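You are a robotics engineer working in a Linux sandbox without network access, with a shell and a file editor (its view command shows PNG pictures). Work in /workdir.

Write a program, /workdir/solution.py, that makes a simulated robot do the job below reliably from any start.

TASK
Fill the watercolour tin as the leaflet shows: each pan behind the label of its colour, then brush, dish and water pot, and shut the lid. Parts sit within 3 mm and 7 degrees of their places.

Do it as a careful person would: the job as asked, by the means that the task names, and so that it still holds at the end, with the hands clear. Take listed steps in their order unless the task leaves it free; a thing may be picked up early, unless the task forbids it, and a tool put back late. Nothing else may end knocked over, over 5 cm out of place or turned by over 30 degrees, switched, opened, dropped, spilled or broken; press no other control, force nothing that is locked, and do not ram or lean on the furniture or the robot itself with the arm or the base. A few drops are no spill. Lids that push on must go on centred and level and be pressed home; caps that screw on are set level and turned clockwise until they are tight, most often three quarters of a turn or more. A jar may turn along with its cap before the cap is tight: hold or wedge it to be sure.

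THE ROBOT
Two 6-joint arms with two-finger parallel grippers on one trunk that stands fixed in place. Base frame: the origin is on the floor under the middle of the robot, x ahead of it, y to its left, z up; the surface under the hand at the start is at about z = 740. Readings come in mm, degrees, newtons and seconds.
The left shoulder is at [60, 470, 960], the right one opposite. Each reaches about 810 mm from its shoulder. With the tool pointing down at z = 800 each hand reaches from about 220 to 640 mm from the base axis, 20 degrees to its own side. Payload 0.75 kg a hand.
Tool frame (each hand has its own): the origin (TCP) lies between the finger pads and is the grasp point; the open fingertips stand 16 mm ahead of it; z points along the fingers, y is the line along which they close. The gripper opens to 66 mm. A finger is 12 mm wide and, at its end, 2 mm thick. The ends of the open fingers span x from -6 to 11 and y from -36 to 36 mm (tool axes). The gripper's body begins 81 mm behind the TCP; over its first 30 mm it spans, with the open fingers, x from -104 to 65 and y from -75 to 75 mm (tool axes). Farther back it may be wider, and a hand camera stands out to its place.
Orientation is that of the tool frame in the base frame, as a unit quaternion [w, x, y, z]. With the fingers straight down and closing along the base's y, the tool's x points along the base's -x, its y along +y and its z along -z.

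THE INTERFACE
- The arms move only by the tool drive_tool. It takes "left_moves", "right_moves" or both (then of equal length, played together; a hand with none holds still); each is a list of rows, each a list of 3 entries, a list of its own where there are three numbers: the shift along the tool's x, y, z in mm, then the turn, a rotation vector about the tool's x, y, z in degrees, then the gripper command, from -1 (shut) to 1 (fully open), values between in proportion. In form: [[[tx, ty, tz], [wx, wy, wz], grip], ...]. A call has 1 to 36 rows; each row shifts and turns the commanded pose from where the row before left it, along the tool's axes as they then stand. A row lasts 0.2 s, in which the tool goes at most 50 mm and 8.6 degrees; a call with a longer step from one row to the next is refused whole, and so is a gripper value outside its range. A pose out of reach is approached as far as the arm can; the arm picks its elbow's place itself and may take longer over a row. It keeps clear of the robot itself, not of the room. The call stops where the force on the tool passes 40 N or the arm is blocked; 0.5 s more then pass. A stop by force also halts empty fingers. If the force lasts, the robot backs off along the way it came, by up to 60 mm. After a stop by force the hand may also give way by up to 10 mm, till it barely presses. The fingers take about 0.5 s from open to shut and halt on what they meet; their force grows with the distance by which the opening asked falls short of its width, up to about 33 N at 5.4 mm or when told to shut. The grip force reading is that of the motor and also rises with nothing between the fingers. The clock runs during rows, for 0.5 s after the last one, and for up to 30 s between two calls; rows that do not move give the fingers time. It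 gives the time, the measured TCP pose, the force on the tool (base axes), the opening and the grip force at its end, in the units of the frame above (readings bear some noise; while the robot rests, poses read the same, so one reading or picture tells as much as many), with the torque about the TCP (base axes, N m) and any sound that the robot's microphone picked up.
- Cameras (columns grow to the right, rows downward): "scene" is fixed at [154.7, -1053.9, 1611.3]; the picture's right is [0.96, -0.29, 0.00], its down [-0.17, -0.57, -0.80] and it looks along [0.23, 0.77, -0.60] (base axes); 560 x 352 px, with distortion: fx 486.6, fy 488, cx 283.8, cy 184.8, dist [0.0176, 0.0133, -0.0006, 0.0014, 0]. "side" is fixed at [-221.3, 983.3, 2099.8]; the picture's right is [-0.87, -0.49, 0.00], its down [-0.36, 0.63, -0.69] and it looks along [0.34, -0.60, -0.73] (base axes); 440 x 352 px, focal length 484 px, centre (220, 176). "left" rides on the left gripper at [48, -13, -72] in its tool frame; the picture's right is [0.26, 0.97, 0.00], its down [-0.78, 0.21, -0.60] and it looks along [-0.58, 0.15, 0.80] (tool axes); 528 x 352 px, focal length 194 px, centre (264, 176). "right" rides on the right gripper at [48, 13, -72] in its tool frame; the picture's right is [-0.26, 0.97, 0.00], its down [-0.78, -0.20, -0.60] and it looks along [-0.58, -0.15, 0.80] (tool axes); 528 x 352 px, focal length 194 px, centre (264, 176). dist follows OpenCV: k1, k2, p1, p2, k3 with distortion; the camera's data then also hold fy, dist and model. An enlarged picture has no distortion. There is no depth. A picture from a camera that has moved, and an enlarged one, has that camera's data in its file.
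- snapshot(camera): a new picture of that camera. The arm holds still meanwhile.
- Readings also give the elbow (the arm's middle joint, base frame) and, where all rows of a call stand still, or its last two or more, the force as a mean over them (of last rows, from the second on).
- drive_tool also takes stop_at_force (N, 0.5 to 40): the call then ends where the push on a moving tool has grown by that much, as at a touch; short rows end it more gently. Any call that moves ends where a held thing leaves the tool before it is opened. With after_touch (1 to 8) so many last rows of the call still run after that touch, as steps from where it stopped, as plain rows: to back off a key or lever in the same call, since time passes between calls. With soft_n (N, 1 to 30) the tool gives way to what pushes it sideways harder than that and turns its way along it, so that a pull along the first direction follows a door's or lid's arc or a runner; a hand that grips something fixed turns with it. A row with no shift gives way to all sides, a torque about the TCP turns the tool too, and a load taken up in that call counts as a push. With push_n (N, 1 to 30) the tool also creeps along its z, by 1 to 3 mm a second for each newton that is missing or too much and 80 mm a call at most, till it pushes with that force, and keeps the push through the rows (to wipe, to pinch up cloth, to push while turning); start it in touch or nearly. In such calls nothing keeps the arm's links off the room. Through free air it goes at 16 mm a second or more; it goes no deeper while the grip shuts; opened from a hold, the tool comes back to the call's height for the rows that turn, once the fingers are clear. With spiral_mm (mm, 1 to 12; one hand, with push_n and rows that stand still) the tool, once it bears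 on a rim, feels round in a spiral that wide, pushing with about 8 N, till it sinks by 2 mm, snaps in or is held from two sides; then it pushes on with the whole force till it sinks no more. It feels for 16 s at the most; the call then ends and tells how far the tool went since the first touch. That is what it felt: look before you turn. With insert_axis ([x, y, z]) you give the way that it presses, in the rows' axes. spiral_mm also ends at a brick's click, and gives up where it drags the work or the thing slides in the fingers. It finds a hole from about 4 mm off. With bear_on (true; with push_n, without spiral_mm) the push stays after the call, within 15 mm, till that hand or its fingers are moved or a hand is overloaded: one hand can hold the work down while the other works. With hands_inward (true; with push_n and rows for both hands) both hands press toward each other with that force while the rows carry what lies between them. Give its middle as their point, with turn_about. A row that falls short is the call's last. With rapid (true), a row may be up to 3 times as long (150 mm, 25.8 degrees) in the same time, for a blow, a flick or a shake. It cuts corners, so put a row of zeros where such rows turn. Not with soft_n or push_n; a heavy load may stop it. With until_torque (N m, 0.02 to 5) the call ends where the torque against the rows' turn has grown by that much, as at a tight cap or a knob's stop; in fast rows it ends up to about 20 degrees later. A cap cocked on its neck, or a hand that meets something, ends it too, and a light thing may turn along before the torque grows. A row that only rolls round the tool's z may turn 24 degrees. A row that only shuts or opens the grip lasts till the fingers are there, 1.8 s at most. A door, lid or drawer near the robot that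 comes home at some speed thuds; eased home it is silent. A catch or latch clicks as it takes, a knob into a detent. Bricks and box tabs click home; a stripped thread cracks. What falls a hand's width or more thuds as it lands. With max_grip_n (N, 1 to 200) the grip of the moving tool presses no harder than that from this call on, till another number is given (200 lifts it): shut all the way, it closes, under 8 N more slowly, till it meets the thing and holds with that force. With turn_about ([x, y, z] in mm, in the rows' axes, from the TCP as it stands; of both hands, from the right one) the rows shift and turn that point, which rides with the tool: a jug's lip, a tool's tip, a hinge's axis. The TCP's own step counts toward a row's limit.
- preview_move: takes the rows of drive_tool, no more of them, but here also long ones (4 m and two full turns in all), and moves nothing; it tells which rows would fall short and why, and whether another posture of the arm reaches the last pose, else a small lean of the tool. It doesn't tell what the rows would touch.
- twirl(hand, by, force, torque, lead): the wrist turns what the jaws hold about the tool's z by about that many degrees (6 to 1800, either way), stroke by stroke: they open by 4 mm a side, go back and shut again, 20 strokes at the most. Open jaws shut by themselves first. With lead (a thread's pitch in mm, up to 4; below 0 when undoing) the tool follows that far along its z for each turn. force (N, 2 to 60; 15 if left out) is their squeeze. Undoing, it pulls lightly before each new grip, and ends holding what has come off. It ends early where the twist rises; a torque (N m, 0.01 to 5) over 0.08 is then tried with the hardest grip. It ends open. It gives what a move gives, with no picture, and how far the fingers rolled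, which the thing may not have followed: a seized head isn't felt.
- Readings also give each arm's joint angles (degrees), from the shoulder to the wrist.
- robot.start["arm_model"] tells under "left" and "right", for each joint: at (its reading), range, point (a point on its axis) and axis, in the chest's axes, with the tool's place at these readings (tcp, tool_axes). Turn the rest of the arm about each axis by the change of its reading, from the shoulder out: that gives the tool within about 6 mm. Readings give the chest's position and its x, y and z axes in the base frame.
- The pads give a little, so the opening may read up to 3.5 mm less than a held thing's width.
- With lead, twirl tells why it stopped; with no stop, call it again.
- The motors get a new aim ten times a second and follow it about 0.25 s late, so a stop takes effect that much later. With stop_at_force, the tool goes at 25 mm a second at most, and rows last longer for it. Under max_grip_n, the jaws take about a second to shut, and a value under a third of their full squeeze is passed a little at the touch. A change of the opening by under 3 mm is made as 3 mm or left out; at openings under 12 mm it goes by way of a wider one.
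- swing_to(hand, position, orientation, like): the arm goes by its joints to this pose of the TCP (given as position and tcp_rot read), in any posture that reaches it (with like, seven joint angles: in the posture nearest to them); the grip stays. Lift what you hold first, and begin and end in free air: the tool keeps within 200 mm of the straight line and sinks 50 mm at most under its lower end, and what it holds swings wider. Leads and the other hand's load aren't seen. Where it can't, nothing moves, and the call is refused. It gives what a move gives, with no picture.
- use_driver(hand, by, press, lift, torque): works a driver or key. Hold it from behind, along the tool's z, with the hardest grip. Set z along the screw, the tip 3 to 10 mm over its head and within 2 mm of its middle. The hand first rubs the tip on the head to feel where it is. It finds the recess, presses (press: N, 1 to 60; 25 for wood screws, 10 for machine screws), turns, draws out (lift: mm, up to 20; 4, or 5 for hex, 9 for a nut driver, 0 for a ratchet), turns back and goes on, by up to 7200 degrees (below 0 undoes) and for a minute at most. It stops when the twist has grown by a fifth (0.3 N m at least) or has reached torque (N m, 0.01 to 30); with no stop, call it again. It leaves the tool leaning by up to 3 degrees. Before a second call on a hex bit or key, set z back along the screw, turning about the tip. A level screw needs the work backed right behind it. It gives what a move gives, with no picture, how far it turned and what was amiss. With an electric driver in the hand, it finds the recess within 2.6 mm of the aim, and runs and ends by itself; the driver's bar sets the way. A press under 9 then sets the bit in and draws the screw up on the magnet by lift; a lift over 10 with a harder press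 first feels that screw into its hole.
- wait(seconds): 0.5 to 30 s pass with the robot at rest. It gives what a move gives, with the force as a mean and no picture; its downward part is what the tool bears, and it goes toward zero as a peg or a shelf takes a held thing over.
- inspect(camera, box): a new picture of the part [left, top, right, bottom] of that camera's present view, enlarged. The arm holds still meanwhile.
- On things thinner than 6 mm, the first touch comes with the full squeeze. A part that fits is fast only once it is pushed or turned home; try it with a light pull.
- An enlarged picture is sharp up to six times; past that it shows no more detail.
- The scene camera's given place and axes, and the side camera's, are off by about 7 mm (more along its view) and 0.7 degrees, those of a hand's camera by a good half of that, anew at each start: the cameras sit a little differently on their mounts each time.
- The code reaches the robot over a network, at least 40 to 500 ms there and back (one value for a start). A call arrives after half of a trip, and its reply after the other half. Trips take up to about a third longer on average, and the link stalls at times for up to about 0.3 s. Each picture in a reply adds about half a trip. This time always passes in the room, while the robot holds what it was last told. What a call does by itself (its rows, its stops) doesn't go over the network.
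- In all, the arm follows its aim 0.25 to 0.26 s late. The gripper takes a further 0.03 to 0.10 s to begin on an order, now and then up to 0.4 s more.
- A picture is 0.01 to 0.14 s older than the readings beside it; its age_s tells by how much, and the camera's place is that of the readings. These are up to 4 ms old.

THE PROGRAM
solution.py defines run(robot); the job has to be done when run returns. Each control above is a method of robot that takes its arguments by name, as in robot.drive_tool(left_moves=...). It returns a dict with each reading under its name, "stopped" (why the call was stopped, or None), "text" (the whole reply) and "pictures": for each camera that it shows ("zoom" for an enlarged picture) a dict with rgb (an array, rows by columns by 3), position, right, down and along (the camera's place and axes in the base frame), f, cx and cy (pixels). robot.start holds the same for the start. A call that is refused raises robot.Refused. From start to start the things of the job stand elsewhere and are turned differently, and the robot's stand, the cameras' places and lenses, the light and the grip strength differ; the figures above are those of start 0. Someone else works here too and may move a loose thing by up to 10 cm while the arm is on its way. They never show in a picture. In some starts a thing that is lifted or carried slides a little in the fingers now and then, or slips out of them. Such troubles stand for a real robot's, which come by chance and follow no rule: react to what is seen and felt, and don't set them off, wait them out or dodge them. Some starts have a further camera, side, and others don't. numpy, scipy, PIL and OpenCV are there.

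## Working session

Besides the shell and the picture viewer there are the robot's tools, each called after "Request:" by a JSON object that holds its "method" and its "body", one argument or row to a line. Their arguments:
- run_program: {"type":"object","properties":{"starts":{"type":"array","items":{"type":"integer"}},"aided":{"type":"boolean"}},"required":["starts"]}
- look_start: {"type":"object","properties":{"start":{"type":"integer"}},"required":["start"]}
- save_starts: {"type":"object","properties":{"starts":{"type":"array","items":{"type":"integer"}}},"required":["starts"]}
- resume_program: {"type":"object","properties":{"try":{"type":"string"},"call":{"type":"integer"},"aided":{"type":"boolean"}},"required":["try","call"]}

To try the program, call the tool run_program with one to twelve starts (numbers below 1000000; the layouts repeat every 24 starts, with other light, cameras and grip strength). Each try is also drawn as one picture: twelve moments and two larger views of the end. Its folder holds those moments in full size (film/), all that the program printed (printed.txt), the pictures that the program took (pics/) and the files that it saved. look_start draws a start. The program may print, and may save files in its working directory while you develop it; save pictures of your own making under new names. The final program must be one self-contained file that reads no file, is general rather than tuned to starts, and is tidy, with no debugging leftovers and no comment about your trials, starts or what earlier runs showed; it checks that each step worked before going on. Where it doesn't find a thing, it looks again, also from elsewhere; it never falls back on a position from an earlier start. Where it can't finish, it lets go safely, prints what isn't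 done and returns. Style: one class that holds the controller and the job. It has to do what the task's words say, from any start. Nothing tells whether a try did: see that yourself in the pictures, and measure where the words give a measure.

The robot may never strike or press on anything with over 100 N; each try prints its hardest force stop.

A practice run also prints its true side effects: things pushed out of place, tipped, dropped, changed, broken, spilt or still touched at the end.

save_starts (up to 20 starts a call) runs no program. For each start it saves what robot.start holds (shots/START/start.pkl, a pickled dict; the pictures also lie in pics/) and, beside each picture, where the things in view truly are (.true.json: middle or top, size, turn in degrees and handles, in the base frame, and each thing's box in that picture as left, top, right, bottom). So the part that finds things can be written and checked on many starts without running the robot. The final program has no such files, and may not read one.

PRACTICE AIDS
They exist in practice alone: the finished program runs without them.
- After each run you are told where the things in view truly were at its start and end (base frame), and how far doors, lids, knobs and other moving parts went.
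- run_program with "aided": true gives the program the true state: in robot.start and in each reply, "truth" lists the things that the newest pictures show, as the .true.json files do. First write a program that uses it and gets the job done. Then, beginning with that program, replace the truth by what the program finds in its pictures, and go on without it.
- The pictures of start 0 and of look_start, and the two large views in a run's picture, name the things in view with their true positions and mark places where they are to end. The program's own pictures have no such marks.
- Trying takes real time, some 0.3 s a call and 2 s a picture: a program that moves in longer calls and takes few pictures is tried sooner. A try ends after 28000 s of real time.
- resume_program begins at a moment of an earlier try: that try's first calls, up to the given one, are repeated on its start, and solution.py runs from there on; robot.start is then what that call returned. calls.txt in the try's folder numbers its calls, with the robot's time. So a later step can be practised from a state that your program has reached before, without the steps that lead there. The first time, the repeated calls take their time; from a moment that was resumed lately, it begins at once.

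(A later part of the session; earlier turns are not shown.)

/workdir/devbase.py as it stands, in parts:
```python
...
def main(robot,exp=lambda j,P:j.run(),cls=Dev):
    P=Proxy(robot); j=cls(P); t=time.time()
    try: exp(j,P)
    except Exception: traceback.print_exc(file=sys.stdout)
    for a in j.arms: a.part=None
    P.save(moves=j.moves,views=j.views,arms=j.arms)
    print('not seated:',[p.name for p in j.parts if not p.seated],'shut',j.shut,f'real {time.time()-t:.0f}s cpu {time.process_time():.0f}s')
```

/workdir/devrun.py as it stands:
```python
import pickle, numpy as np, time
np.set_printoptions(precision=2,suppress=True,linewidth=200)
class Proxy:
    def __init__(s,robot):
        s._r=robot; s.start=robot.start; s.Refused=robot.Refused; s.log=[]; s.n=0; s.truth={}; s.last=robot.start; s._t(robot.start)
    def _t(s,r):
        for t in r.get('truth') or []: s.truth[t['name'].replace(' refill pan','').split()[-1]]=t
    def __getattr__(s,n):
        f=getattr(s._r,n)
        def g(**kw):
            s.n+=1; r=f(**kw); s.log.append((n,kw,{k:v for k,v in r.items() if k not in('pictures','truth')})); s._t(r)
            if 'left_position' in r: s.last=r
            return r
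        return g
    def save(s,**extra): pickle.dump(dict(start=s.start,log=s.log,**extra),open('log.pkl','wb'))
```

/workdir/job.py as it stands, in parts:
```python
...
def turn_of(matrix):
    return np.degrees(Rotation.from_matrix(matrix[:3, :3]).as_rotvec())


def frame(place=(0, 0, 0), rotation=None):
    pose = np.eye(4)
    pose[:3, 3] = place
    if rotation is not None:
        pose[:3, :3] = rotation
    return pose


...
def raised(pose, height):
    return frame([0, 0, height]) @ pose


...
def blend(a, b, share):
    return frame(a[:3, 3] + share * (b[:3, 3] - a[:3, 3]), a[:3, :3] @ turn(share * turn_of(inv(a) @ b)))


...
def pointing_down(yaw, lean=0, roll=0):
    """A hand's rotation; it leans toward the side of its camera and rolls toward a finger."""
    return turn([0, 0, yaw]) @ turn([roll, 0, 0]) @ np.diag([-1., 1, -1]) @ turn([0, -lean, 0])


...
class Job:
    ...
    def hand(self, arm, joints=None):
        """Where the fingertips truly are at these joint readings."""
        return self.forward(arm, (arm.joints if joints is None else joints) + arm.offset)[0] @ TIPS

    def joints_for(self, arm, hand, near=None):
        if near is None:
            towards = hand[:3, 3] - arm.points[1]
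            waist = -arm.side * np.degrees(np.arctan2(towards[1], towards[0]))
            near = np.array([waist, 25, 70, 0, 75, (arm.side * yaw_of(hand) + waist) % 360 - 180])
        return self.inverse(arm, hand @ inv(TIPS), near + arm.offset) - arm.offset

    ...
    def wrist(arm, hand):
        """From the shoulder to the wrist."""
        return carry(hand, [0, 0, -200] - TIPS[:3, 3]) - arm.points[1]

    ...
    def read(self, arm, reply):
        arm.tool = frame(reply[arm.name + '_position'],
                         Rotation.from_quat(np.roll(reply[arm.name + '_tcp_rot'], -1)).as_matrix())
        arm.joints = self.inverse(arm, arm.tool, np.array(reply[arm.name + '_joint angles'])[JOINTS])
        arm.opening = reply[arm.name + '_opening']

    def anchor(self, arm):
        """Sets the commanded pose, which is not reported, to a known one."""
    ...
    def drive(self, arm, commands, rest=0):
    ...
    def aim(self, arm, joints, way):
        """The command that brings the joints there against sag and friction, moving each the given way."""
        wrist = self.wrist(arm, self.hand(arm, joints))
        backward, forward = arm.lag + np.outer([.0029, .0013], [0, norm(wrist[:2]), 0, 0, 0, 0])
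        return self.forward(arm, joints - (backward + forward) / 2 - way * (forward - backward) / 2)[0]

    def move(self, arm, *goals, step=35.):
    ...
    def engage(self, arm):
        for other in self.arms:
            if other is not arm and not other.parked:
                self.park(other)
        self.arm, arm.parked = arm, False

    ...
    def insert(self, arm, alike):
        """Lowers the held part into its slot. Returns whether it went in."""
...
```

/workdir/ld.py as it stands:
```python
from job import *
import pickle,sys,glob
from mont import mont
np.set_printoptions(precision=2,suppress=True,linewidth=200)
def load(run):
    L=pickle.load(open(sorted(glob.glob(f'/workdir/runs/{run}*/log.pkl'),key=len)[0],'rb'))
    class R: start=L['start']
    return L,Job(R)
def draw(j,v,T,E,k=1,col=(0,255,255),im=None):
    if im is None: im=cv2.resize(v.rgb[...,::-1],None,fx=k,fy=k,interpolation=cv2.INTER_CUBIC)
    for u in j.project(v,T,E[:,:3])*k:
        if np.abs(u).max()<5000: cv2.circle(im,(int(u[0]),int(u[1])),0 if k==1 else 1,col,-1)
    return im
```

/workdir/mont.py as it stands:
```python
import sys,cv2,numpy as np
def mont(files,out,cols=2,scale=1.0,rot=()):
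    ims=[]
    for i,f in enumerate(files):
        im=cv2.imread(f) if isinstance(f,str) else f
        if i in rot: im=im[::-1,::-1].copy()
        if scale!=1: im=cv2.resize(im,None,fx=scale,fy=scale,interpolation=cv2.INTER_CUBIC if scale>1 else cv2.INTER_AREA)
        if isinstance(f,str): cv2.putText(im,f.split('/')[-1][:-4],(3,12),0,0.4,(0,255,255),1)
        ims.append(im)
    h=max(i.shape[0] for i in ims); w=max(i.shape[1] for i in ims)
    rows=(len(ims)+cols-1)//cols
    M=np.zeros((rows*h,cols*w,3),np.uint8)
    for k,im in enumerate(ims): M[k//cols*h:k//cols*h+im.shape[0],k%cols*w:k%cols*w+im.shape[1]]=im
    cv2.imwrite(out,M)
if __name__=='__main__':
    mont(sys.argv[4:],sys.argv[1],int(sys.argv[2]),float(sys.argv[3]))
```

View /workdir/pics/m.png

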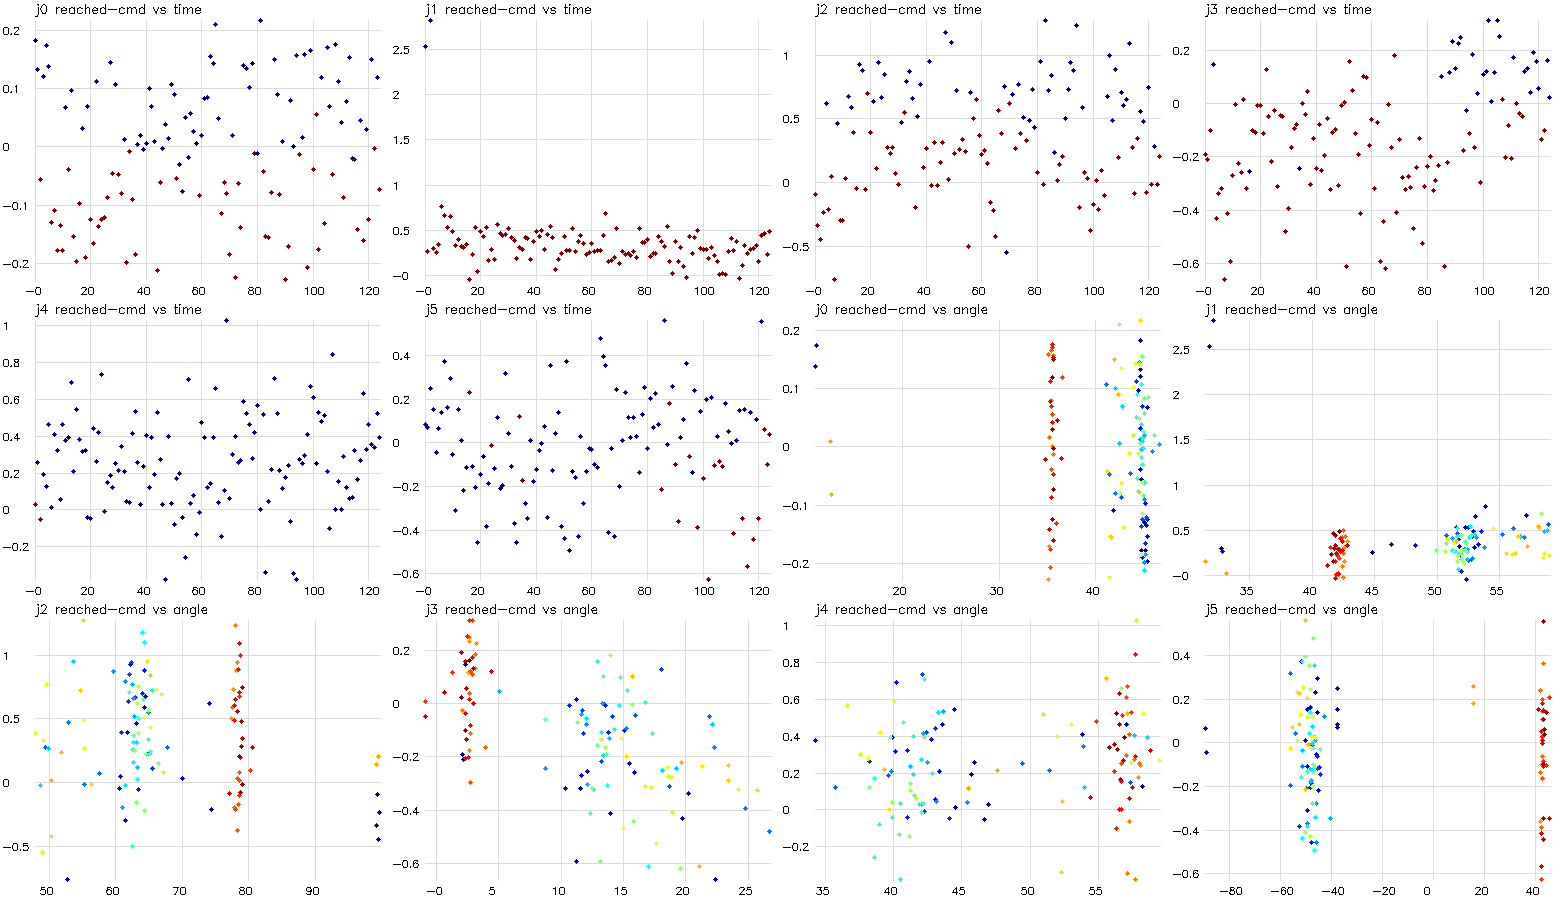

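```bash
cd /workdir; cat > lagan2.py <<'EOF'
from ld import *
L,j=load(sys.argv[1]); ims=[]
arm=L['arms'][1]
rows=[];prev=np.array([[.1, 1., .85, .12, .2, .2], [-.1, -.3, -.15, -.12, -.2, -.2]])
for n,q0,q1,g,e,lag,who in L['moves']:
    if n!=arm.name: continue
    w=j.joints_for(arm,g,q0); way=np.clip((w-q0)/.04,-1,1)
    wr=j.wrist(arm,g); b,f=prev+np.outer([.0029,.0013],[0,norm(wr[:2]),0,0,0,0]); cmd=w-(b+f)/2-way*(f-b)/2
    if g[2,3]>(760 if who=='insert' else 750):
        A=j.hand(arm,q1); C=j.hand(arm,cmd); S=j.hand(arm,q0)
        rows.append(np.r_[(A-C)[:3,3],turn_of(A@inv(C)),e,turn_of(A@inv(g)),(g-S)[:3,3],w-q0,q1-cmd])
    prev=lag
R=np.array(rows)[25:]
for s in (slice(0,60),slice(62,None)):
    r=R[s]; print('reach-cmd',r[:,:6].mean(0),r[:,:6].std(0)); print('miss',r[:,6:12].mean(0),r[:,6:12].std(0))
print(R[70:95][:,[0,1,2,3,4,5,12,13,14,15,16,17,18,19,20,21,22,23,24,25,26]])
EOF
python lagan2.py 019; ls runs; sed -n 455,470p runs/019*/calls.txt | cut -c1-300
```

```text
reach-cmd [-2.42 -3.26 -6.83 -0.8   0.58  0.15] [1.73 1.65 3.1  0.31 0.32 0.19]
miss [ 0.02 -0.09 -0.05 -0.02  0.   -0.01] [0.95 0.74 1.7  0.15 0.19 0.16]
reach-cmd [-3.19 -2.69 -4.84 -0.63  0.67  0.06] [1.63 1.5  2.19 0.29 0.25 0.2 ]
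miss [-0.02  0.09  0.07  0.01 -0.   -0.  ] [0.87 0.9  1.45 0.17 0.17 0.16]
[[ -1.2   -4.56  -5.29  -0.69   0.41   0.07  -2.92   1.5  -11.4    0.25   0.83   0.81   0.52  -1.82  -0.54  -0.18   0.13   0.62  -0.13   0.06  -0.2 ]
 [ -4.13  -4.35  -7.76  -1.03   0.74   0.21   1.56   1.79 -12.95  -0.     1.93  -1.15   0.29  -0.54  -0.3    0.02   0.27   0.69  -0.28   0.3    0.01]
 [ -0.55  -4.57  -4.71  -0.76   0.57  -0.18  -2.87   1.44 -11.44   0.27   0.79   0.78   0.48  -1.58  -0.66  -0.22   0.23   0.27  -0.32   0.4    0.23]
 [ -3.19  -4.97  -7.58  -1.04   0.79  -0.02  -0.14   0.68 -12.63   0.09   1.43  -0.36   0.04  -0.89  -0.12  -0.06   0.24   0.77  -0.28   0.26   0.12]
 [ -0.96  -4.21  -5.01  -0.8    0.43  -0.    -1.57  -0.23 -13.84   0.1    0.81   1.12   0.22  -1.92  -0.31  -0.14   0.22   0.38  -0.31   0.27   0.02]
 [ -4.72  -3.73  -6.98  -1.19   0.73   0.35   1.53   1.31 -11.2   -0.05   1.59  -0.8    0.33  -0.73  -0.14   0.14   0.26   0.51  -0.47   0.59   0.12]
 [ -3.88  -2.31  -4.63  -0.84   0.63   0.32   0.56  -0.87 -12.87  -0.08   1.25   0.04   0.11  -1.09  -0.27   0.14   0.2    0.33  -0.24   0.52   0.03]
 [ -4.84  -3.5   -9.04  -1.1    0.93   0.36   1.95   1.67 -10.87  -0.01   1.47  -0.68   0.13  -0.94  -0.12   0.1    0.52   0.49  -0.13   0.46  -0.13]
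 [ -5.04  -4.26  -9.06  -1.24   0.71   0.33   2.98  -0.94 -12.48  -0.3    1.6   -0.54   0.49  -0.93  -0.68   0.14   0.36   0.73  -0.52   0.28   0.13]
 [ -3.25  -4.09  -7.34  -0.97   0.78  -0.01  -1.04   0.85 -13.35   0.15   1.41  -0.02   0.25  -1.27  -0.42  -0.01   0.36   0.43  -0.31   0.42   0.26]
 [ -2.59  -2.69  -5.75  -0.8    0.63   0.28  -0.44  -1.28 -16.03  -0.1    1.54   0.32   0.87  -1.54  -1.36  -0.01   0.4    0.08  -0.23   0.57  -0.03]
 [ -5.77  -3.16  -8.25  -0.92   0.77   0.12   2.16  -1.46 -11.89  -0.26   1.38  -0.28   0.33  -0.91  -0.57   0.22   0.21   0.95  -0.2    0.     0.21]
 [ -1.37  -2.43  -3.33  -0.64   0.4    0.21  -1.28   0.5  -13.89   0.02   1.39   0.1    0.75  -1.15  -0.89  -0.04   0.24  -0.01  -0.33   0.52   0.07]
 [ -2.8   -6.28 -10.11  -1.04   0.76  -0.37  -2.48   1.09 -12.78   0.27   1.27  -0.03   0.08  -0.85  -0.32  -0.15   0.24   1.27  -0.29  -0.34   0.23]
 [ -2.37  -5.32  -9.24  -0.97   0.77  -0.13  -1.12   2.77 -12.02   0.23   1.47  -0.48   0.37  -0.94  -0.37  -0.16   0.43   0.72  -0.23   0.05   0.08]
 [ -4.4   -5.16  -9.48  -0.98   1.     0.11  -0.11   0.7  -11.4    0.13   1.29  -0.21  -0.07  -1.03   0.43  -0.08   0.37   0.84   0.1    0.22  -0.21]
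 [ -4.02  -3.33  -5.99  -1.2    0.78   0.04   1.06  -0.73 -14.14  -0.19   1.57  -0.28   0.47  -0.98  -0.62   0.15   0.32   0.24  -0.61   0.71   0.56]
 [ -3.25  -2.25  -6.58  -0.84   0.66   0.31  -1.38  -2.27 -15.02  -0.04   0.68   1.63   0.3   -2.15  -0.61   0.09   0.55   0.02  -0.22   0.52  -0.01]
 [ -2.16  -0.8   -1.68  -0.03   0.51  -0.34  -1.48   0.97 -31.98   0.28   3.81   0.75  -0.29  -4.14   0.31  -0.08   0.15   0.14   0.12   0.21   0.18]
 [ -2.13   0.24  -0.92   0.09   0.37  -0.41  -0.94  -0.71 -15.43  -0.03   1.91   0.25  -0.1   -1.94  -0.18   0.01   0.02   0.21   0.23   0.12   0.26]
 [ -3.15  -4.28  -5.63  -0.53   0.92  -0.2    0.49   2.49 -10.5    0.27   1.47  -0.55  -0.18  -0.82   0.18  -0.23   0.38   0.5    0.13   0.18  -0.1 ]
 [ -4.41  -4.23  -4.65  -0.51   1.02   0.08   1.65   1.38 -13.13   0.04   1.73  -0.47  -0.07  -1.24   0.28  -0.17   0.15   0.73   0.23   0.24  -0.36]
 [ -6.38  -2.81  -7.04  -0.53   1.09  -0.07   2.32  -0.58 -12.13  -0.19   1.59  -0.4   -0.07  -1.07  -0.14   0.08   0.32   0.94   0.25  -0.06   0.03]
 [ -3.4   -3.2   -4.87  -0.5    0.42  -0.02   1.02   0.89  -9.91  -0.01   1.13  -0.02   0.05  -1.3   -0.14   0.     0.1    0.88  -0.18  -0.35   0.11]
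 [ -5.86  -2.68  -5.31  -0.5    0.65  -0.19   3.53  -0.15 -10.62  -0.21   1.53  -0.64  -0.12  -0.95  -0.27   0.16  -0.03   1.23  -0.03  -0.38   0.36]]
002_start1
003_start0
004_start1
005_start0
006_start0
007_start0
008_start0
009_start0
010_start0
010_start13
011_start0
012_start0
013_start0
014_start0
015_start9
016_start3
017_start9
018_start1
018_start12
018_start16
018_start2
018_start4
018_start7
019_start9
455 986.8 s drive_tool
456 988.7 s drive_tool
457 989.0 s inspect
458 993.7 s drive_tool
459 994.1 s inspect
460 996.5 s drive_tool
461 999.3 s drive_tool
462 999.7 s inspect
463 1004.0 s drive_tool
464 1004.4 s snapshot
465 1009.5 s drive_tool
466 1009.8 s inspect
467 1012.1 s drive_tool
468 1014.9 s drive_tool
469 1015.3 s inspect
470 1019.5 s drive_tool
```

```bash
cd /workdir; cat > solution.py <<'EOF'
from devbase import *
def exp(j,P):
    arm=j.arms[1]
    for a in j.arms: j.anchor(a)
    j.engage(arm)
    G=frame([450,-30,815],pointing_down(90,10))
    j.move(arm,raised(G,40)); 
    w=j.joints_for(arm,G,arm.joints); wu=j.joints_for(arm,raised(G,14),arm.joints); way=np.sign(w-wu)
    print('step',w-wu)
    up=j.aim(arm,wu,-way); upc=j.aim(arm,wu,0); end=j.aim(arm,w,way); mid=j.aim(arm,w,0)
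    def prof(a,b,n,p=2.5): return [blend(a,b,1-(1-k/n)**p) for k in range(1,n+1)]
    V=dict(A=prof(upc,end,8)+[end,mid],B=prof(upc,end,8)+[end],C=prof(upc,end,20,1)+[end]*3,D=prof(upc,end,3,1)+[end]*6)
    for n,c in V.items():
        E=[];Q=[];U=[]
        for k in range(8):
            j.drive(arm,prof(arm.command,up,6)+[up,upc]); U.append((j.hand(arm)-raised(G,14))[:3,3])
            j.drive(arm,c); E.append((j.hand(arm)-G)[:3,3]); Q.append(arm.joints-w)
        print(n,'up',np.mean(U,0),np.std(U,0),'down',np.mean(E,0),np.std(E,0),'q',np.mean(Q,0),np.std(Q,0))
    for k in range(6):
        j.drive(arm,[],5); print('rest',(j.hand(arm)-G)[:3,3])
    for k in range(3):
        j.read(arm,P.wait(seconds=2)); print('wait',(j.hand(arm)-G)[:3,3])
def run(robot): main(robot,exp)
EOF
```

```text
(no output)
```

Request:
{"method": "run_program", "body": {
  "starts": [9],
  "aided": true
}}

```text
start 9: the program crashed; ended at 0 s after 0 calls; force stops 0; side effects: none; picture: runs/020_start9/film.png
truly, at the start (base frame, mm): watercolour tin middle [416.0, -57.0, 747.0], turned -94.0 degrees; teal refill pan middle [371.0, 243.0, 756.0], turned -80.0 degrees; red refill pan middle [387.0, 160.0, 756.0], turned -80.0 degrees; white refill pan middle [432.0, 254.0, 756.0], turned -80.0 degrees; yellow refill pan middle [443.0, 187.0, 756.0], turned 122.0 degrees; brown refill pan middle [493.0, 265.0, 756.0], turned -80.0 degrees; pink refill pan middle [509.0, 183.0, 756.0], turned -80.0 degrees; blue refill pan middle [554.0, 276.0, 756.0], turned -80.0 degrees; orange refill pan middle [569.0, 194.0, 756.0], turned -80.0 degrees; green refill pan middle [379.0, -289.0, 756.0], turned -86.0 degrees; purple refill pan middle [385.0, -373.0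, 756.0], turned -86.0 degrees; travel brush middle [567.0, -313.0, 760.0], turned 5.0 degrees; small blue dish middle [461.0, -263.0, 756.0], turned -57.0 degrees; little water pot middle [485.0, -367.0, 758.0], turned 144.0 degrees; pan board middle [470.0, 218.0, 744.0], turned -80.0 degrees; watercolour tin lid middle [561.0, -66.0, 802.0], turned to 135.0 degrees (shut 0.0, open 135.0)
truly, at the end (base frame, mm): watercolour tin middle [416.0, -57.0, 747.0], turned -94.0 degrees; teal refill pan middle [371.0, 243.0, 756.0], turned -80.0 degrees; red refill pan middle [387.0, 160.0, 756.0], turned -80.0 degrees; white refill pan middle [432.0, 254.0, 756.0], turned -80.0 degrees; yellow refill pan middle [443.0, 187.0, 756.0], turned 122.0 degrees; brown refill pan middle [493.0, 265.0, 756.0], turned -80.0 degrees; pink refill pan middle [509.0, 183.0, 756.0], turned -80.0 degrees; blue refill pan middle [554.0, 276.0, 756.0], turned -80.0 degrees; orange refill pan middle [569.0, 194.0, 756.0], turned -80.0 degrees; green refill pan middle [379.0, -289.0, 756.0], turned -86.0 degrees; purple refill pan middle [385.0, -373.0, 756.0], turned -86.0 degrees; travel brush middle [567.0, -313.0, 760.0], turned 5.0 degrees; small blue dish middle [461.0, -263.0, 756.0], turned -57.0 degrees; little water pot middle [485.0, -367.0, 758.0], turned 144.0 degrees; pan board middle [470.0, 218.0, 744.0], turned -80.0 degrees; watercolour tin lid middle [561.0, -66.0, 802.0], turned to 135.0 degrees (shut 0.0, open 135.0)
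truly, parts that move: watercolour tin lid turns from 0 (shut) to 135 (open) degrees: 135 at the start, 135 to 135 on the way, 135 at the end
Traceback (most recent call last):
  File "solution.py", line 1, in <module>
    from devbase import *
ModuleNotFoundError: No module named 'devbase'
```

```bash
cd /workdir; cat runs/019*/solution.py; (head -1 runs/019*/solution.py; cat solution.py) > /tmp/s.py; cp /tmp/s.py solution.py; head -3 solution.py
```

```text
import sys; sys.path.insert(0,'/workdir')
from devbase import *
def run(robot): main(robot)
import sys; sys.path.insert(0,'/workdir')
from devbase import *
def exp(j,P):
```

Request:
{"method": "run_program", "body": {
  "starts": [9],
  "aided": true
}}

```text
start 9: the program ran to its end; ended at 218 s after 77 calls; force stops 0; side effects: none; picture: runs/021_start9/film.png
truly, at the start (base frame, mm): watercolour tin middle [416.0, -57.0, 747.0], turned -94.0 degrees; teal refill pan middle [371.0, 243.0, 756.0], turned -80.0 degrees; red refill pan middle [387.0, 160.0, 756.0], turned -80.0 degrees; white refill pan middle [432.0, 254.0, 756.0], turned -80.0 degrees; yellow refill pan middle [443.0, 187.0, 756.0], turned 122.0 degrees; brown refill pan middle [493.0, 265.0, 756.0], turned -80.0 degrees; pink refill pan middle [509.0, 183.0, 756.0], turned -80.0 degrees; blue refill pan middle [554.0, 276.0, 756.0], turned -80.0 degrees; orange refill pan middle [569.0, 194.0, 756.0], turned -80.0 degrees; green refill pan middle [379.0, -289.0, 756.0], turned -86.0 degrees; purple refill pan middle [385.0, -373.0, 756.0], turned -86.0 degrees; travel brush middle [567.0, -313.0, 760.0], turned 5.0 degrees; small blue dish middle [461.0, -263.0, 756.0], turned -57.0 degrees; little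 water pot middle [485.0, -367.0, 758.0], turned 144.0 degrees; pan board middle [470.0, 218.0, 744.0], turned -80.0 degrees; watercolour tin lid middle [561.0, -66.0, 802.0], turned to 135.0 degrees (shut 0.0, open 135.0)
truly, at the end (base frame, mm): watercolour tin middle [416.0, -57.0, 747.0], turned -94.0 degrees; teal refill pan middle [371.0, 243.0, 756.0], turned -80.0 degrees; red refill pan middle [387.0, 160.0, 756.0], turned -80.0 degrees; white refill pan middle [432.0, 254.0, 756.0], turned -80.0 degrees; yellow refill pan middle [443.0, 187.0, 756.0], turned 122.0 degrees; brown refill pan middle [493.0, 265.0, 756.0], turned -80.0 degrees; pink refill pan middle [509.0, 183.0, 756.0], turned -80.0 degrees; blue refill pan middle [554.0, 276.0, 756.0], turned -80.0 degrees; orange refill pan middle [569.0, 194.0, 756.0], turned -80.0 degrees; green refill pan middle [379.0, -289.0, 756.0], turned -86.0 degrees; purple refill pan middle [385.0, -373.0, 756.0], turned -86.0 degrees; travel brush middle [567.0, -313.0, 760.0], turned 5.0 degrees; small blue dish middle [461.0, -263.0, 756.0], turned -57.0 degrees; little water pot middle [485.0, -367.0, 758.0], turned 144.0 degrees; watercolour tin lid middle [561.0, -66.0, 802.0], turned to 135.0 degrees (shut 0.0, open 135.0); folded yellow t-shirt middle [431.0, 511.0, 792.0], turned -90.0 degrees
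truly, parts that move: watercolour tin lid turns from 0 (shut) to 135 (open) degrees: 135 at the start, 135 to 135 on the way, 135 at the end
step [ 0.    0.91  0.99  0.09 -1.89 -0.26]
A up [-0.85 -0.13 -2.32] [1.53 1.35 6.04] down [-1.7   0.12  0.84] [0.74 1.01 1.62] q [ 0.11 -0.23  0.27  0.06  0.07 -0.14] [0.06 0.14 0.4  0.09 0.2  0.07]
B up [-1.9   0.31 -4.19] [0.56 0.62 1.29] down [-3.21 -0.08 -1.92] [0.83 0.72 1.02] q [ 0.11 -0.22  0.8   0.35 -0.31 -0.35] [0.02 0.17 0.39 0.05 0.24 0.1 ]
C up [-3.2   1.66 -7.34] [0.87 1.85 3.28] down [-4.28  2.7  -5.41] [0.67 1.5  2.33] q [ 0.46  0.26  0.57  0.11 -0.73  0.31] [0.22 0.48 0.55 0.25 0.27 0.46]
D up [ -4.08   5.14 -10.84] [0.66 0.62 1.7 ] down [-5.33  5.33 -8.79] [0.96 0.65 1.91] q [ 0.85  1.02 -0.29 -0.34 -0.5   1.14] [0.04 0.17 0.42 0.07 0.31 0.1 ]
rest [ -5.93   4.67 -12.05]
rest [ -6.12   4.87 -12.45]
rest [ -6.25   4.85 -12.75]
rest [ -6.35   4.75 -12.95]
rest [ -6.47   4.63 -13.25]
rest [ -6.57   4.53 -13.45]
wait [ -6.67   4.53 -13.75]
wait [ -6.89   4.31 -14.34]
wait [ -6.99   4.31 -14.64]
not seated: ['blue', 'teal', 'green', 'brown', 'white', 'yellow', 'orange', 'red', 'pink', 'purple', 'brush', 'dish', 'pot'] shut False real 66s cpu 1s
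```

```bash
cd /workdir; python - <<'EOF'
from ld import *
L,j=load('021'); arm=j.arms[1]
log=L['log']
print(log[6][2]['text'][:1500])
for i,(n,kw,r) in enumerate(log):
    if n=='drive_tool' and 'right_moves' in kw and i%2==0:
        j.read(arm,r); print(i,len(kw['right_moves']),r['clock'],r['right_position'],turn_of(arm.tool@inv(frame(rotation=pointing_down(90,10)))),r['right_joint angles'])
print(np.array([x[0]+x[1] for x in log[6][1]['right_moves']]))
EOF
```

```text
clock: 17.0
left_position: [334.9, 449.1, 974.8]
left_tcp_rot: [0.004, -0.001, 1.0, -0.001]
left_contact_force: [1.7, -0.8, -0.8]
left_ft_torque: [0.01, -0.09, 0.05]
left_opening: 66.1
left_grasp_force: 0.1
left_joint angles: [4.3, -13.5, 0.0, 121.1, 0.1, 71.9, 4.4]
left_elbow: [48.0, 471.0, 1266.2]
right_position: [450.0, -28.5, 842.2]
right_tcp_rot: [0.06, -0.703, 0.706, 0.061]
right_contact_force: [7.4, 8.3, -0.1]
right_ft_torque: [-0.13, 0.1, 0.01]
right_opening: 66.1
right_grasp_force: 0.0
right_joint angles: [46.2, 51.2, 0.0, 50.9, 7.2, 71.0, -45.6]
right_elbow: [247.2, -274.0, 1102.0]
right joints allow a turn about the tool's z of: [220.0, -130.0]
chest position: [-0.2, -0.1, 960.0]
chest axes: [[1.0, 0.0, 0.0], [0.0, 1.0, 0.0], [0.0, 0.0, 1.0]]
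4 8 11.7 [452.4, -26.7, 856.5] [ 0.96 -1.22 -0.03] [46.2, 49.5, 0.0, 51.4, 7.1, 70.5, -45.7]
6 8 17.0 [450.0, -28.5, 842.2] [-0.18  0.1  -0.24] [46.2, 51.2, 0.0, 50.9, 7.2, 71.0, -45.6]
8 8 22.4 [449.6, -27.9, 840.6] [-0.18  0.24  0.1 ] [46.2, 51.4, 0.0, 50.8, 7.3, 71.1, -45.9]
10 8 27.7 [448.2, -30.9, 836.1] [-0.51  0.41 -0.05] [46.2, 51.2, 0.0, 52.0, 7.3, 70.4, -45.9]
12 8 33.2 [448.4, -28.6, 839.1] [-0.34  0.41 -0.05] [46.3, 51.2, 0.0, 51.3, 7.4, 70.8, -45.7]
14 8 38.5 [447.7, -30.3, 836.1] [-0.67  0.58 -0.11] [46.3, 51.3, 0.0, 51.9, 7.3, 70.6, -45.7]
16 8 43.9 [448.6, -28.1, 841.7] [-0.18  0.24  0.1 ] [46.3, 51.1, 0.0, 51.2, 7.3, 70.9, -45.8]
18 8 49.2 [448.6, -29.0, 840.0] [-0.18  0.41 -0.05] [46.2, 51.1, 0.0, 51.5, 7.4, 70.8, -45.8]
20 8 54.5 [448.7, -27.3, 840.7] [-0.26  0.3   0.27] [46.4, 51.5, 0.0, 50.6, 7.3, 71.3, -45.9]
22 8 59.7 [448.8, -27.4, 840.3] [-0.18  0.4   0.12] [46.3, 51.5, 0.0, 50.6, 7.4, 71.2, -45.8]
24 8 64.8 [447.6, -28.3, 839.4] [-0.26  0.48  0.12] [46.3, 51.2, 0.0, 51.4, 7.5, 70.8, -45.8]
26 8 69.9 [448.2, -28.5, 839.7] [-0.18  0.56  0.13] [46.3, 51.2, 0.0, 51.4, 7.5, 70.8, -45.9]
28 8 75.1 [448.1, -28.2, 838.1] [-0.18  0.56  0.13] [46.3, 51.4, 0.0, 51.4, 7.5, 70.7, -45.9]
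30 8 80.2 [447.8, -29.3, 839.8] [-0.1   0.49 -0.04] [46.2, 50.9, 0.0, 51.9, 7.6, 70.5, -45.8]
32 8 85.4 [449.0, -28.6, 841.8] [-0.02  0.25 -0.06] [46.2, 50.8, 0.0, 51.7, 7.4, 70.5, -45.7]
34 8 90.5 [447.5, -28.8, 837.5] [-0.18  0.56  0.13] [46.3, 51.2, 0.0, 51.7, 7.6, 70.6, -45.9]
36 8 95.6 [448.1, -29.1, 841.7] [-0.1   0.48  0.12] [46.2, 50.9, 0.0, 51.6, 7.6, 70.8, -46.1]
38 8 103.5 [447.0, -29.3, 840.3] [-0.18  0.57 -0.03] [46.3, 50.8, 0.0, 52.0, 7.5, 70.6, -45.8]
40 8 111.5 [445.7, -29.0, 832.9] [-0.59  0.67 -0.27] [46.5, 51.4, 0.0, 52.3, 7.4, 70.1, -45.4]
42 8 119.5 [446.6, -26.9, 837.4] [-0.26  0.33 -0.05] [46.6, 51.3, 0.0, 51.5, 7.2, 70.5, -45.4]
44 8 127.4 [447.9, -26.1, 837.4] [-0.26  0.02 -0.24] [46.6, 51.5, 0.0, 51.1, 7.0, 70.4, -45.2]
46 8 135.3 [447.6, -25.5, 837.1] [-0.34  0.1  -0.24] [46.7, 51.6, 0.0, 51.0, 7.0, 70.5, -45.0]
48 8 143.3 [446.3, -25.1, 833.0] [-0.59  0.35 -0.29] [46.8, 52.1, 0.0, 50.8, 7.0, 70.5, -45.0]
50 8 151.2 [446.0, -24.2, 832.3] [-0.59  0.34 -0.21] [46.9, 52.2, 0.0, 50.7, 6.9, 70.5, -44.8]
52 8 159.1 [446.0, -23.5, 834.1] [-0.59  0.2  -0.39] [47.0, 52.2, 0.0, 50.4, 6.9, 70.7, -44.6]
54 8 164.2 [447.1, -22.6, 836.4] [-0.51 -0.05 -0.41] [47.0, 52.3, 0.0, 49.8, 6.7, 71.1, -44.5]
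56 8 169.4 [446.1, -23.0, 831.8] [-0.59  0.22 -0.63] [47.0, 52.4, 0.0, 50.5, 6.8, 70.4, -44.3]
58 8 174.6 [445.3, -23.9, 832.6] [-0.76  0.2  -0.47] [47.0, 52.1, 0.0, 50.8, 6.8, 70.5, -44.5]
60 8 179.7 [445.9, -24.4, 831.6] [-0.67  0.29 -0.54] [46.9, 52.3, 0.0, 50.7, 6.9, 70.5, -44.5]
62 8 184.8 [446.5, -23.5, 834.5] [-0.51 -0.04 -0.49] [47.0, 52.0, 0.0, 50.8, 6.7, 70.3, -44.4]
64 8 190.0 [444.9, -23.5, 831.4] [-0.67  0.29 -0.54] [47.0, 52.3, 0.0, 50.8, 6.9, 70.4, -44.4]
66 8 195.2 [446.0, -22.5, 831.6] [-0.43  0.2  -0.39] [47.0, 52.6, 0.0, 50.2, 6.9, 70.5, -44.6]
68 5 199.7 [444.1, -23.9, 817.8] [-0.34  0.1  -0.24] [47.0, 52.7, 0.0, 52.7, 7.1, 67.7, -45.2]
70 5 203.4 [443.8, -23.7, 817.1] [-0.43  0.17 -0.07] [47.1, 52.8, 0.0, 52.7, 7.1, 67.7, -45.2]
72 5 207.2 [443.6, -23.9, 816.6] [-0.51  0.25 -0.06] [47.1, 52.8, 0.0, 52.7, 7.1, 67.8, -45.2]
[[ -2.4   -1.31 -10.     0.38  -0.34   0.02]
 [ -1.82  -1.02  -7.39   0.28  -0.25   0.02]
 [ -1.27  -0.73  -5.06   0.19  -0.17   0.01]
 [ -0.78  -0.45  -3.06   0.12  -0.11   0.01]
 [ -0.37  -0.21  -1.43   0.06  -0.05   0.  ]
 [ -0.08  -0.05  -0.31   0.01  -0.01   0.  ]
 [  0.    -0.     0.     0.     0.    -0.  ]
 [  4.33   3.81  13.38  -1.05   0.93  -0.07]]
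```

```bash
cd /workdir; cat > solution.py <<'EOF'
import sys; sys.path.insert(0,'/workdir')
from devbase import *
def exp(j,P):
    arm=j.arms[1]
    j.anchor(arm)
    G=frame([400,-130,900],pointing_down(0,0))
    j.move(arm,raised(G,40)); j.move(arm,G)
    def go(rows):
        a=arm.tool.copy(); q=arm.joints.copy()
        j.read(arm,P.drive_tool(right_moves=[[list(r[:3]),list(r[3:]),1] for r in rows])); D=inv(a)@arm.tool
        return np.r_[D[:3,3],turn_of(D)]
    go([[0,0,5,0,0,2]]*6)
    for v in (.004,.04,.06,.14,.16,.26,.44,.56):
        print('z shift+roll',v,round(36*v,2),go([[0,0,v,0,0,v]]*36))
    for v in (.5,1.,2.,4.):
        r=np.array([go([[0,0,v,0,0,0]]) for k in range(10)]); print('single',v,r[:,2],r[:,0],r[:,1])
    for k in range(3):
        go([[0,0,-10,0,0,0]]*6); go([[0,0,10,0,0,0]]*4)
        r=np.array([go([[0,0,.5,0,0,0]]*4) for k in range(8)]); print('four',r[:,2],r[:,0],r[:,1])
def run(robot): main(robot,exp)
EOF
```

```text
(no output)
```

Request:
{"method": "run_program", "body": {
  "starts": [9],
  "aided": true
}}

```text
start 9: the program ran to its end; ended at 166 s after 82 calls; force stops 0; side effects: none; picture: runs/022_start9/film.png
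truly, at the start (base frame, mm): watercolour tin middle [416.0, -57.0, 747.0], turned -94.0 degrees; teal refill pan middle [371.0, 243.0, 756.0], turned -80.0 degrees; red refill pan middle [387.0, 160.0, 756.0], turned -80.0 degrees; white refill pan middle [432.0, 254.0, 756.0], turned -80.0 degrees; yellow refill pan middle [443.0, 187.0, 756.0], turned 122.0 degrees; brown refill pan middle [493.0, 265.0, 756.0], turned -80.0 degrees; pink refill pan middle [509.0, 183.0, 756.0], turned -80.0 degrees; blue refill pan middle [554.0, 276.0, 756.0], turned -80.0 degrees; orange refill pan middle [569.0, 194.0, 756.0], turned -80.0 degrees; green refill pan middle [379.0, -289.0, 756.0], turned -86.0 degrees; purple refill pan middle [385.0, -373.0, 756.0], turned -86.0 degrees; travel brush middle [567.0, -313.0, 760.0], turned 5.0 degrees; small blue dish middle [461.0, -263.0, 756.0], turned -57.0 degrees; little water pot middle [485.0, -367.0, 758.0], turned 144.0 degrees; pan board middle [470.0, 218.0, 744.0], turned -80.0 degrees; watercolour tin lid middle [561.0, -66.0, 802.0], turned to 135.0 degrees (shut 0.0, open 135.0)
truly, at the end (base frame, mm): watercolour tin middle [416.0, -58.0, 747.0], turned -94.0 degrees; teal refill pan middle [371.0, 243.0, 756.0], turned -80.0 degrees; red refill pan middle [387.0, 160.0, 756.0], turned -80.0 degrees; white refill pan middle [432.0, 254.0, 756.0], turned -80.0 degrees; yellow refill pan middle [443.0, 187.0, 756.0], turned 122.0 degrees; brown refill pan middle [493.0, 265.0, 756.0], turned -80.0 degrees; pink refill pan middle [509.0, 183.0, 756.0], turned -80.0 degrees; blue refill pan middle [554.0, 276.0, 756.0], turned -80.0 degrees; orange refill pan middle [569.0, 194.0, 756.0], turned -80.0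 degrees; green refill pan middle [379.0, -289.0, 756.0], turned -86.0 degrees; purple refill pan middle [385.0, -373.0, 756.0], turned -86.0 degrees; travel brush middle [567.0, -313.0, 760.0], turned 5.0 degrees; small blue dish middle [461.0, -263.0, 756.0], turned -57.0 degrees; little water pot middle [485.0, -367.0, 758.0], turned 144.0 degrees; watercolour tin lid middle [561.0, -67.0, 802.0], turned to 135.0 degrees (shut 0.0, open 135.0); brush board middle [475.0, -324.0, 749.0], turned -86.0 degrees
truly, parts that move: watercolour tin lid turns from 0 (shut) to 135 (open) degrees: 135 at the start, 135 to 135 on the way, 135 at the end
z shift+roll 0.004 0.14 [ 0.12 -1.09  2.78  0.12 -0.01  0.34]
z shift+roll 0.04 1.44 [ 1.18 -0.39  2.88  0.12 -0.02  1.16]
z shift+roll 0.06 2.16 [-0.03 -0.22  2.1   0.12 -0.03  2.08]
z shift+roll 0.14 5.04 [ 0.19  1.38  2.31 -0.32  0.02  5.11]
z shift+roll 0.16 5.76 [-0.68  0.28  5.11 -0.   -0.17  5.96]
z shift+roll 0.26 9.36 [-0.48 -0.94 12.19  0.22  0.22  9.29]
z shift+roll 0.44 15.84 [ 0.6   0.61 13.41 -0.18  0.06 15.81]
z shift+roll 0.56 20.16 [ 0.11  0.15 21.91 -0.11 -0.02 20.27]
single 0.5 [0.29 0.19 0.3  0.2  0.8  0.3  0.2  2.09 0.22 0.3 ] [-0.13 -0.13 -0.16 -0.03 -0.07 -0.   -0.03 -0.11  0.57 -0.07] [-0.26 -0.26 -0.16  0.09 -0.14 -0.    0.09 -0.7   1.14 -0.13]
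single 1.0 [0.69 1.11 1.3  0.41 0.99 0.51 0.2  0.8  0.8  1.  ] [-0.48  0.21  0.11  0.31 -0.3   0.41 -0.07 -0.16  0.09 -0.23] [-0.17  0.27 -0.08  0.63 -0.43  0.34 -0.13 -0.17  0.02  0.01]
single 2.0 [2.72 1.79 1.21 2.3  1.61 1.91 2.   2.48 1.81 2.39] [ 0.61 -0.14  0.31 -0.05  0.33 -0.02 -0.15 -0.53  0.4  -0.15] [ 0.58 -0.6   0.61  0.05  0.19  0.28  0.02 -0.75  0.31 -0.31]
single 4.0 [4.31 4.2  4.39 3.61 3.6  5.59 2.7  2.82 0.3  0.1 ] [ 0.08  0.05 -0.39  0.42  0.03 -0.24  0.01  0.42 -0.03  0.06] [ 0.17 -0.05 -0.62  0.51  0.06 -0.48  0.18  0.84  0.09  0.12]
four [2.6  0.11 1.2  3.97 1.01 0.79 0.1  0.  ] [ 0.08  0.54 -0.04 -0.51 -0.01 -0.26  0.09  0.16] [ 0.32  0.6   0.07 -1.18  0.3  -0.2   0.03  0.16]
four [3.6  3.78 1.22 2.48 1.1  3.49 1.6  0.  ] [ 0.13 -0.7   0.66 -0.53 -0.07 -0.69  0.37  0.16] [-0.23 -0.92  1.15 -0.74 -0.14 -0.59  0.11  0.16]
four [1.6  4.18 1.49 1.22 2.69 1.09 2.69 2.  ] [ 0.3  -0.35 -0.01  0.4  -0.12 -0.23 -0.08  0.14] [-0.03 -1.04 -0.34  0.96 -0.4  -0.3  -0.49  0.13]
not seated: ['blue', 'teal', 'green', 'brown', 'white', 'yellow', 'orange', 'red', 'pink', 'purple', 'brush', 'dish', 'pot'] shut False real 51s cpu 1s
```

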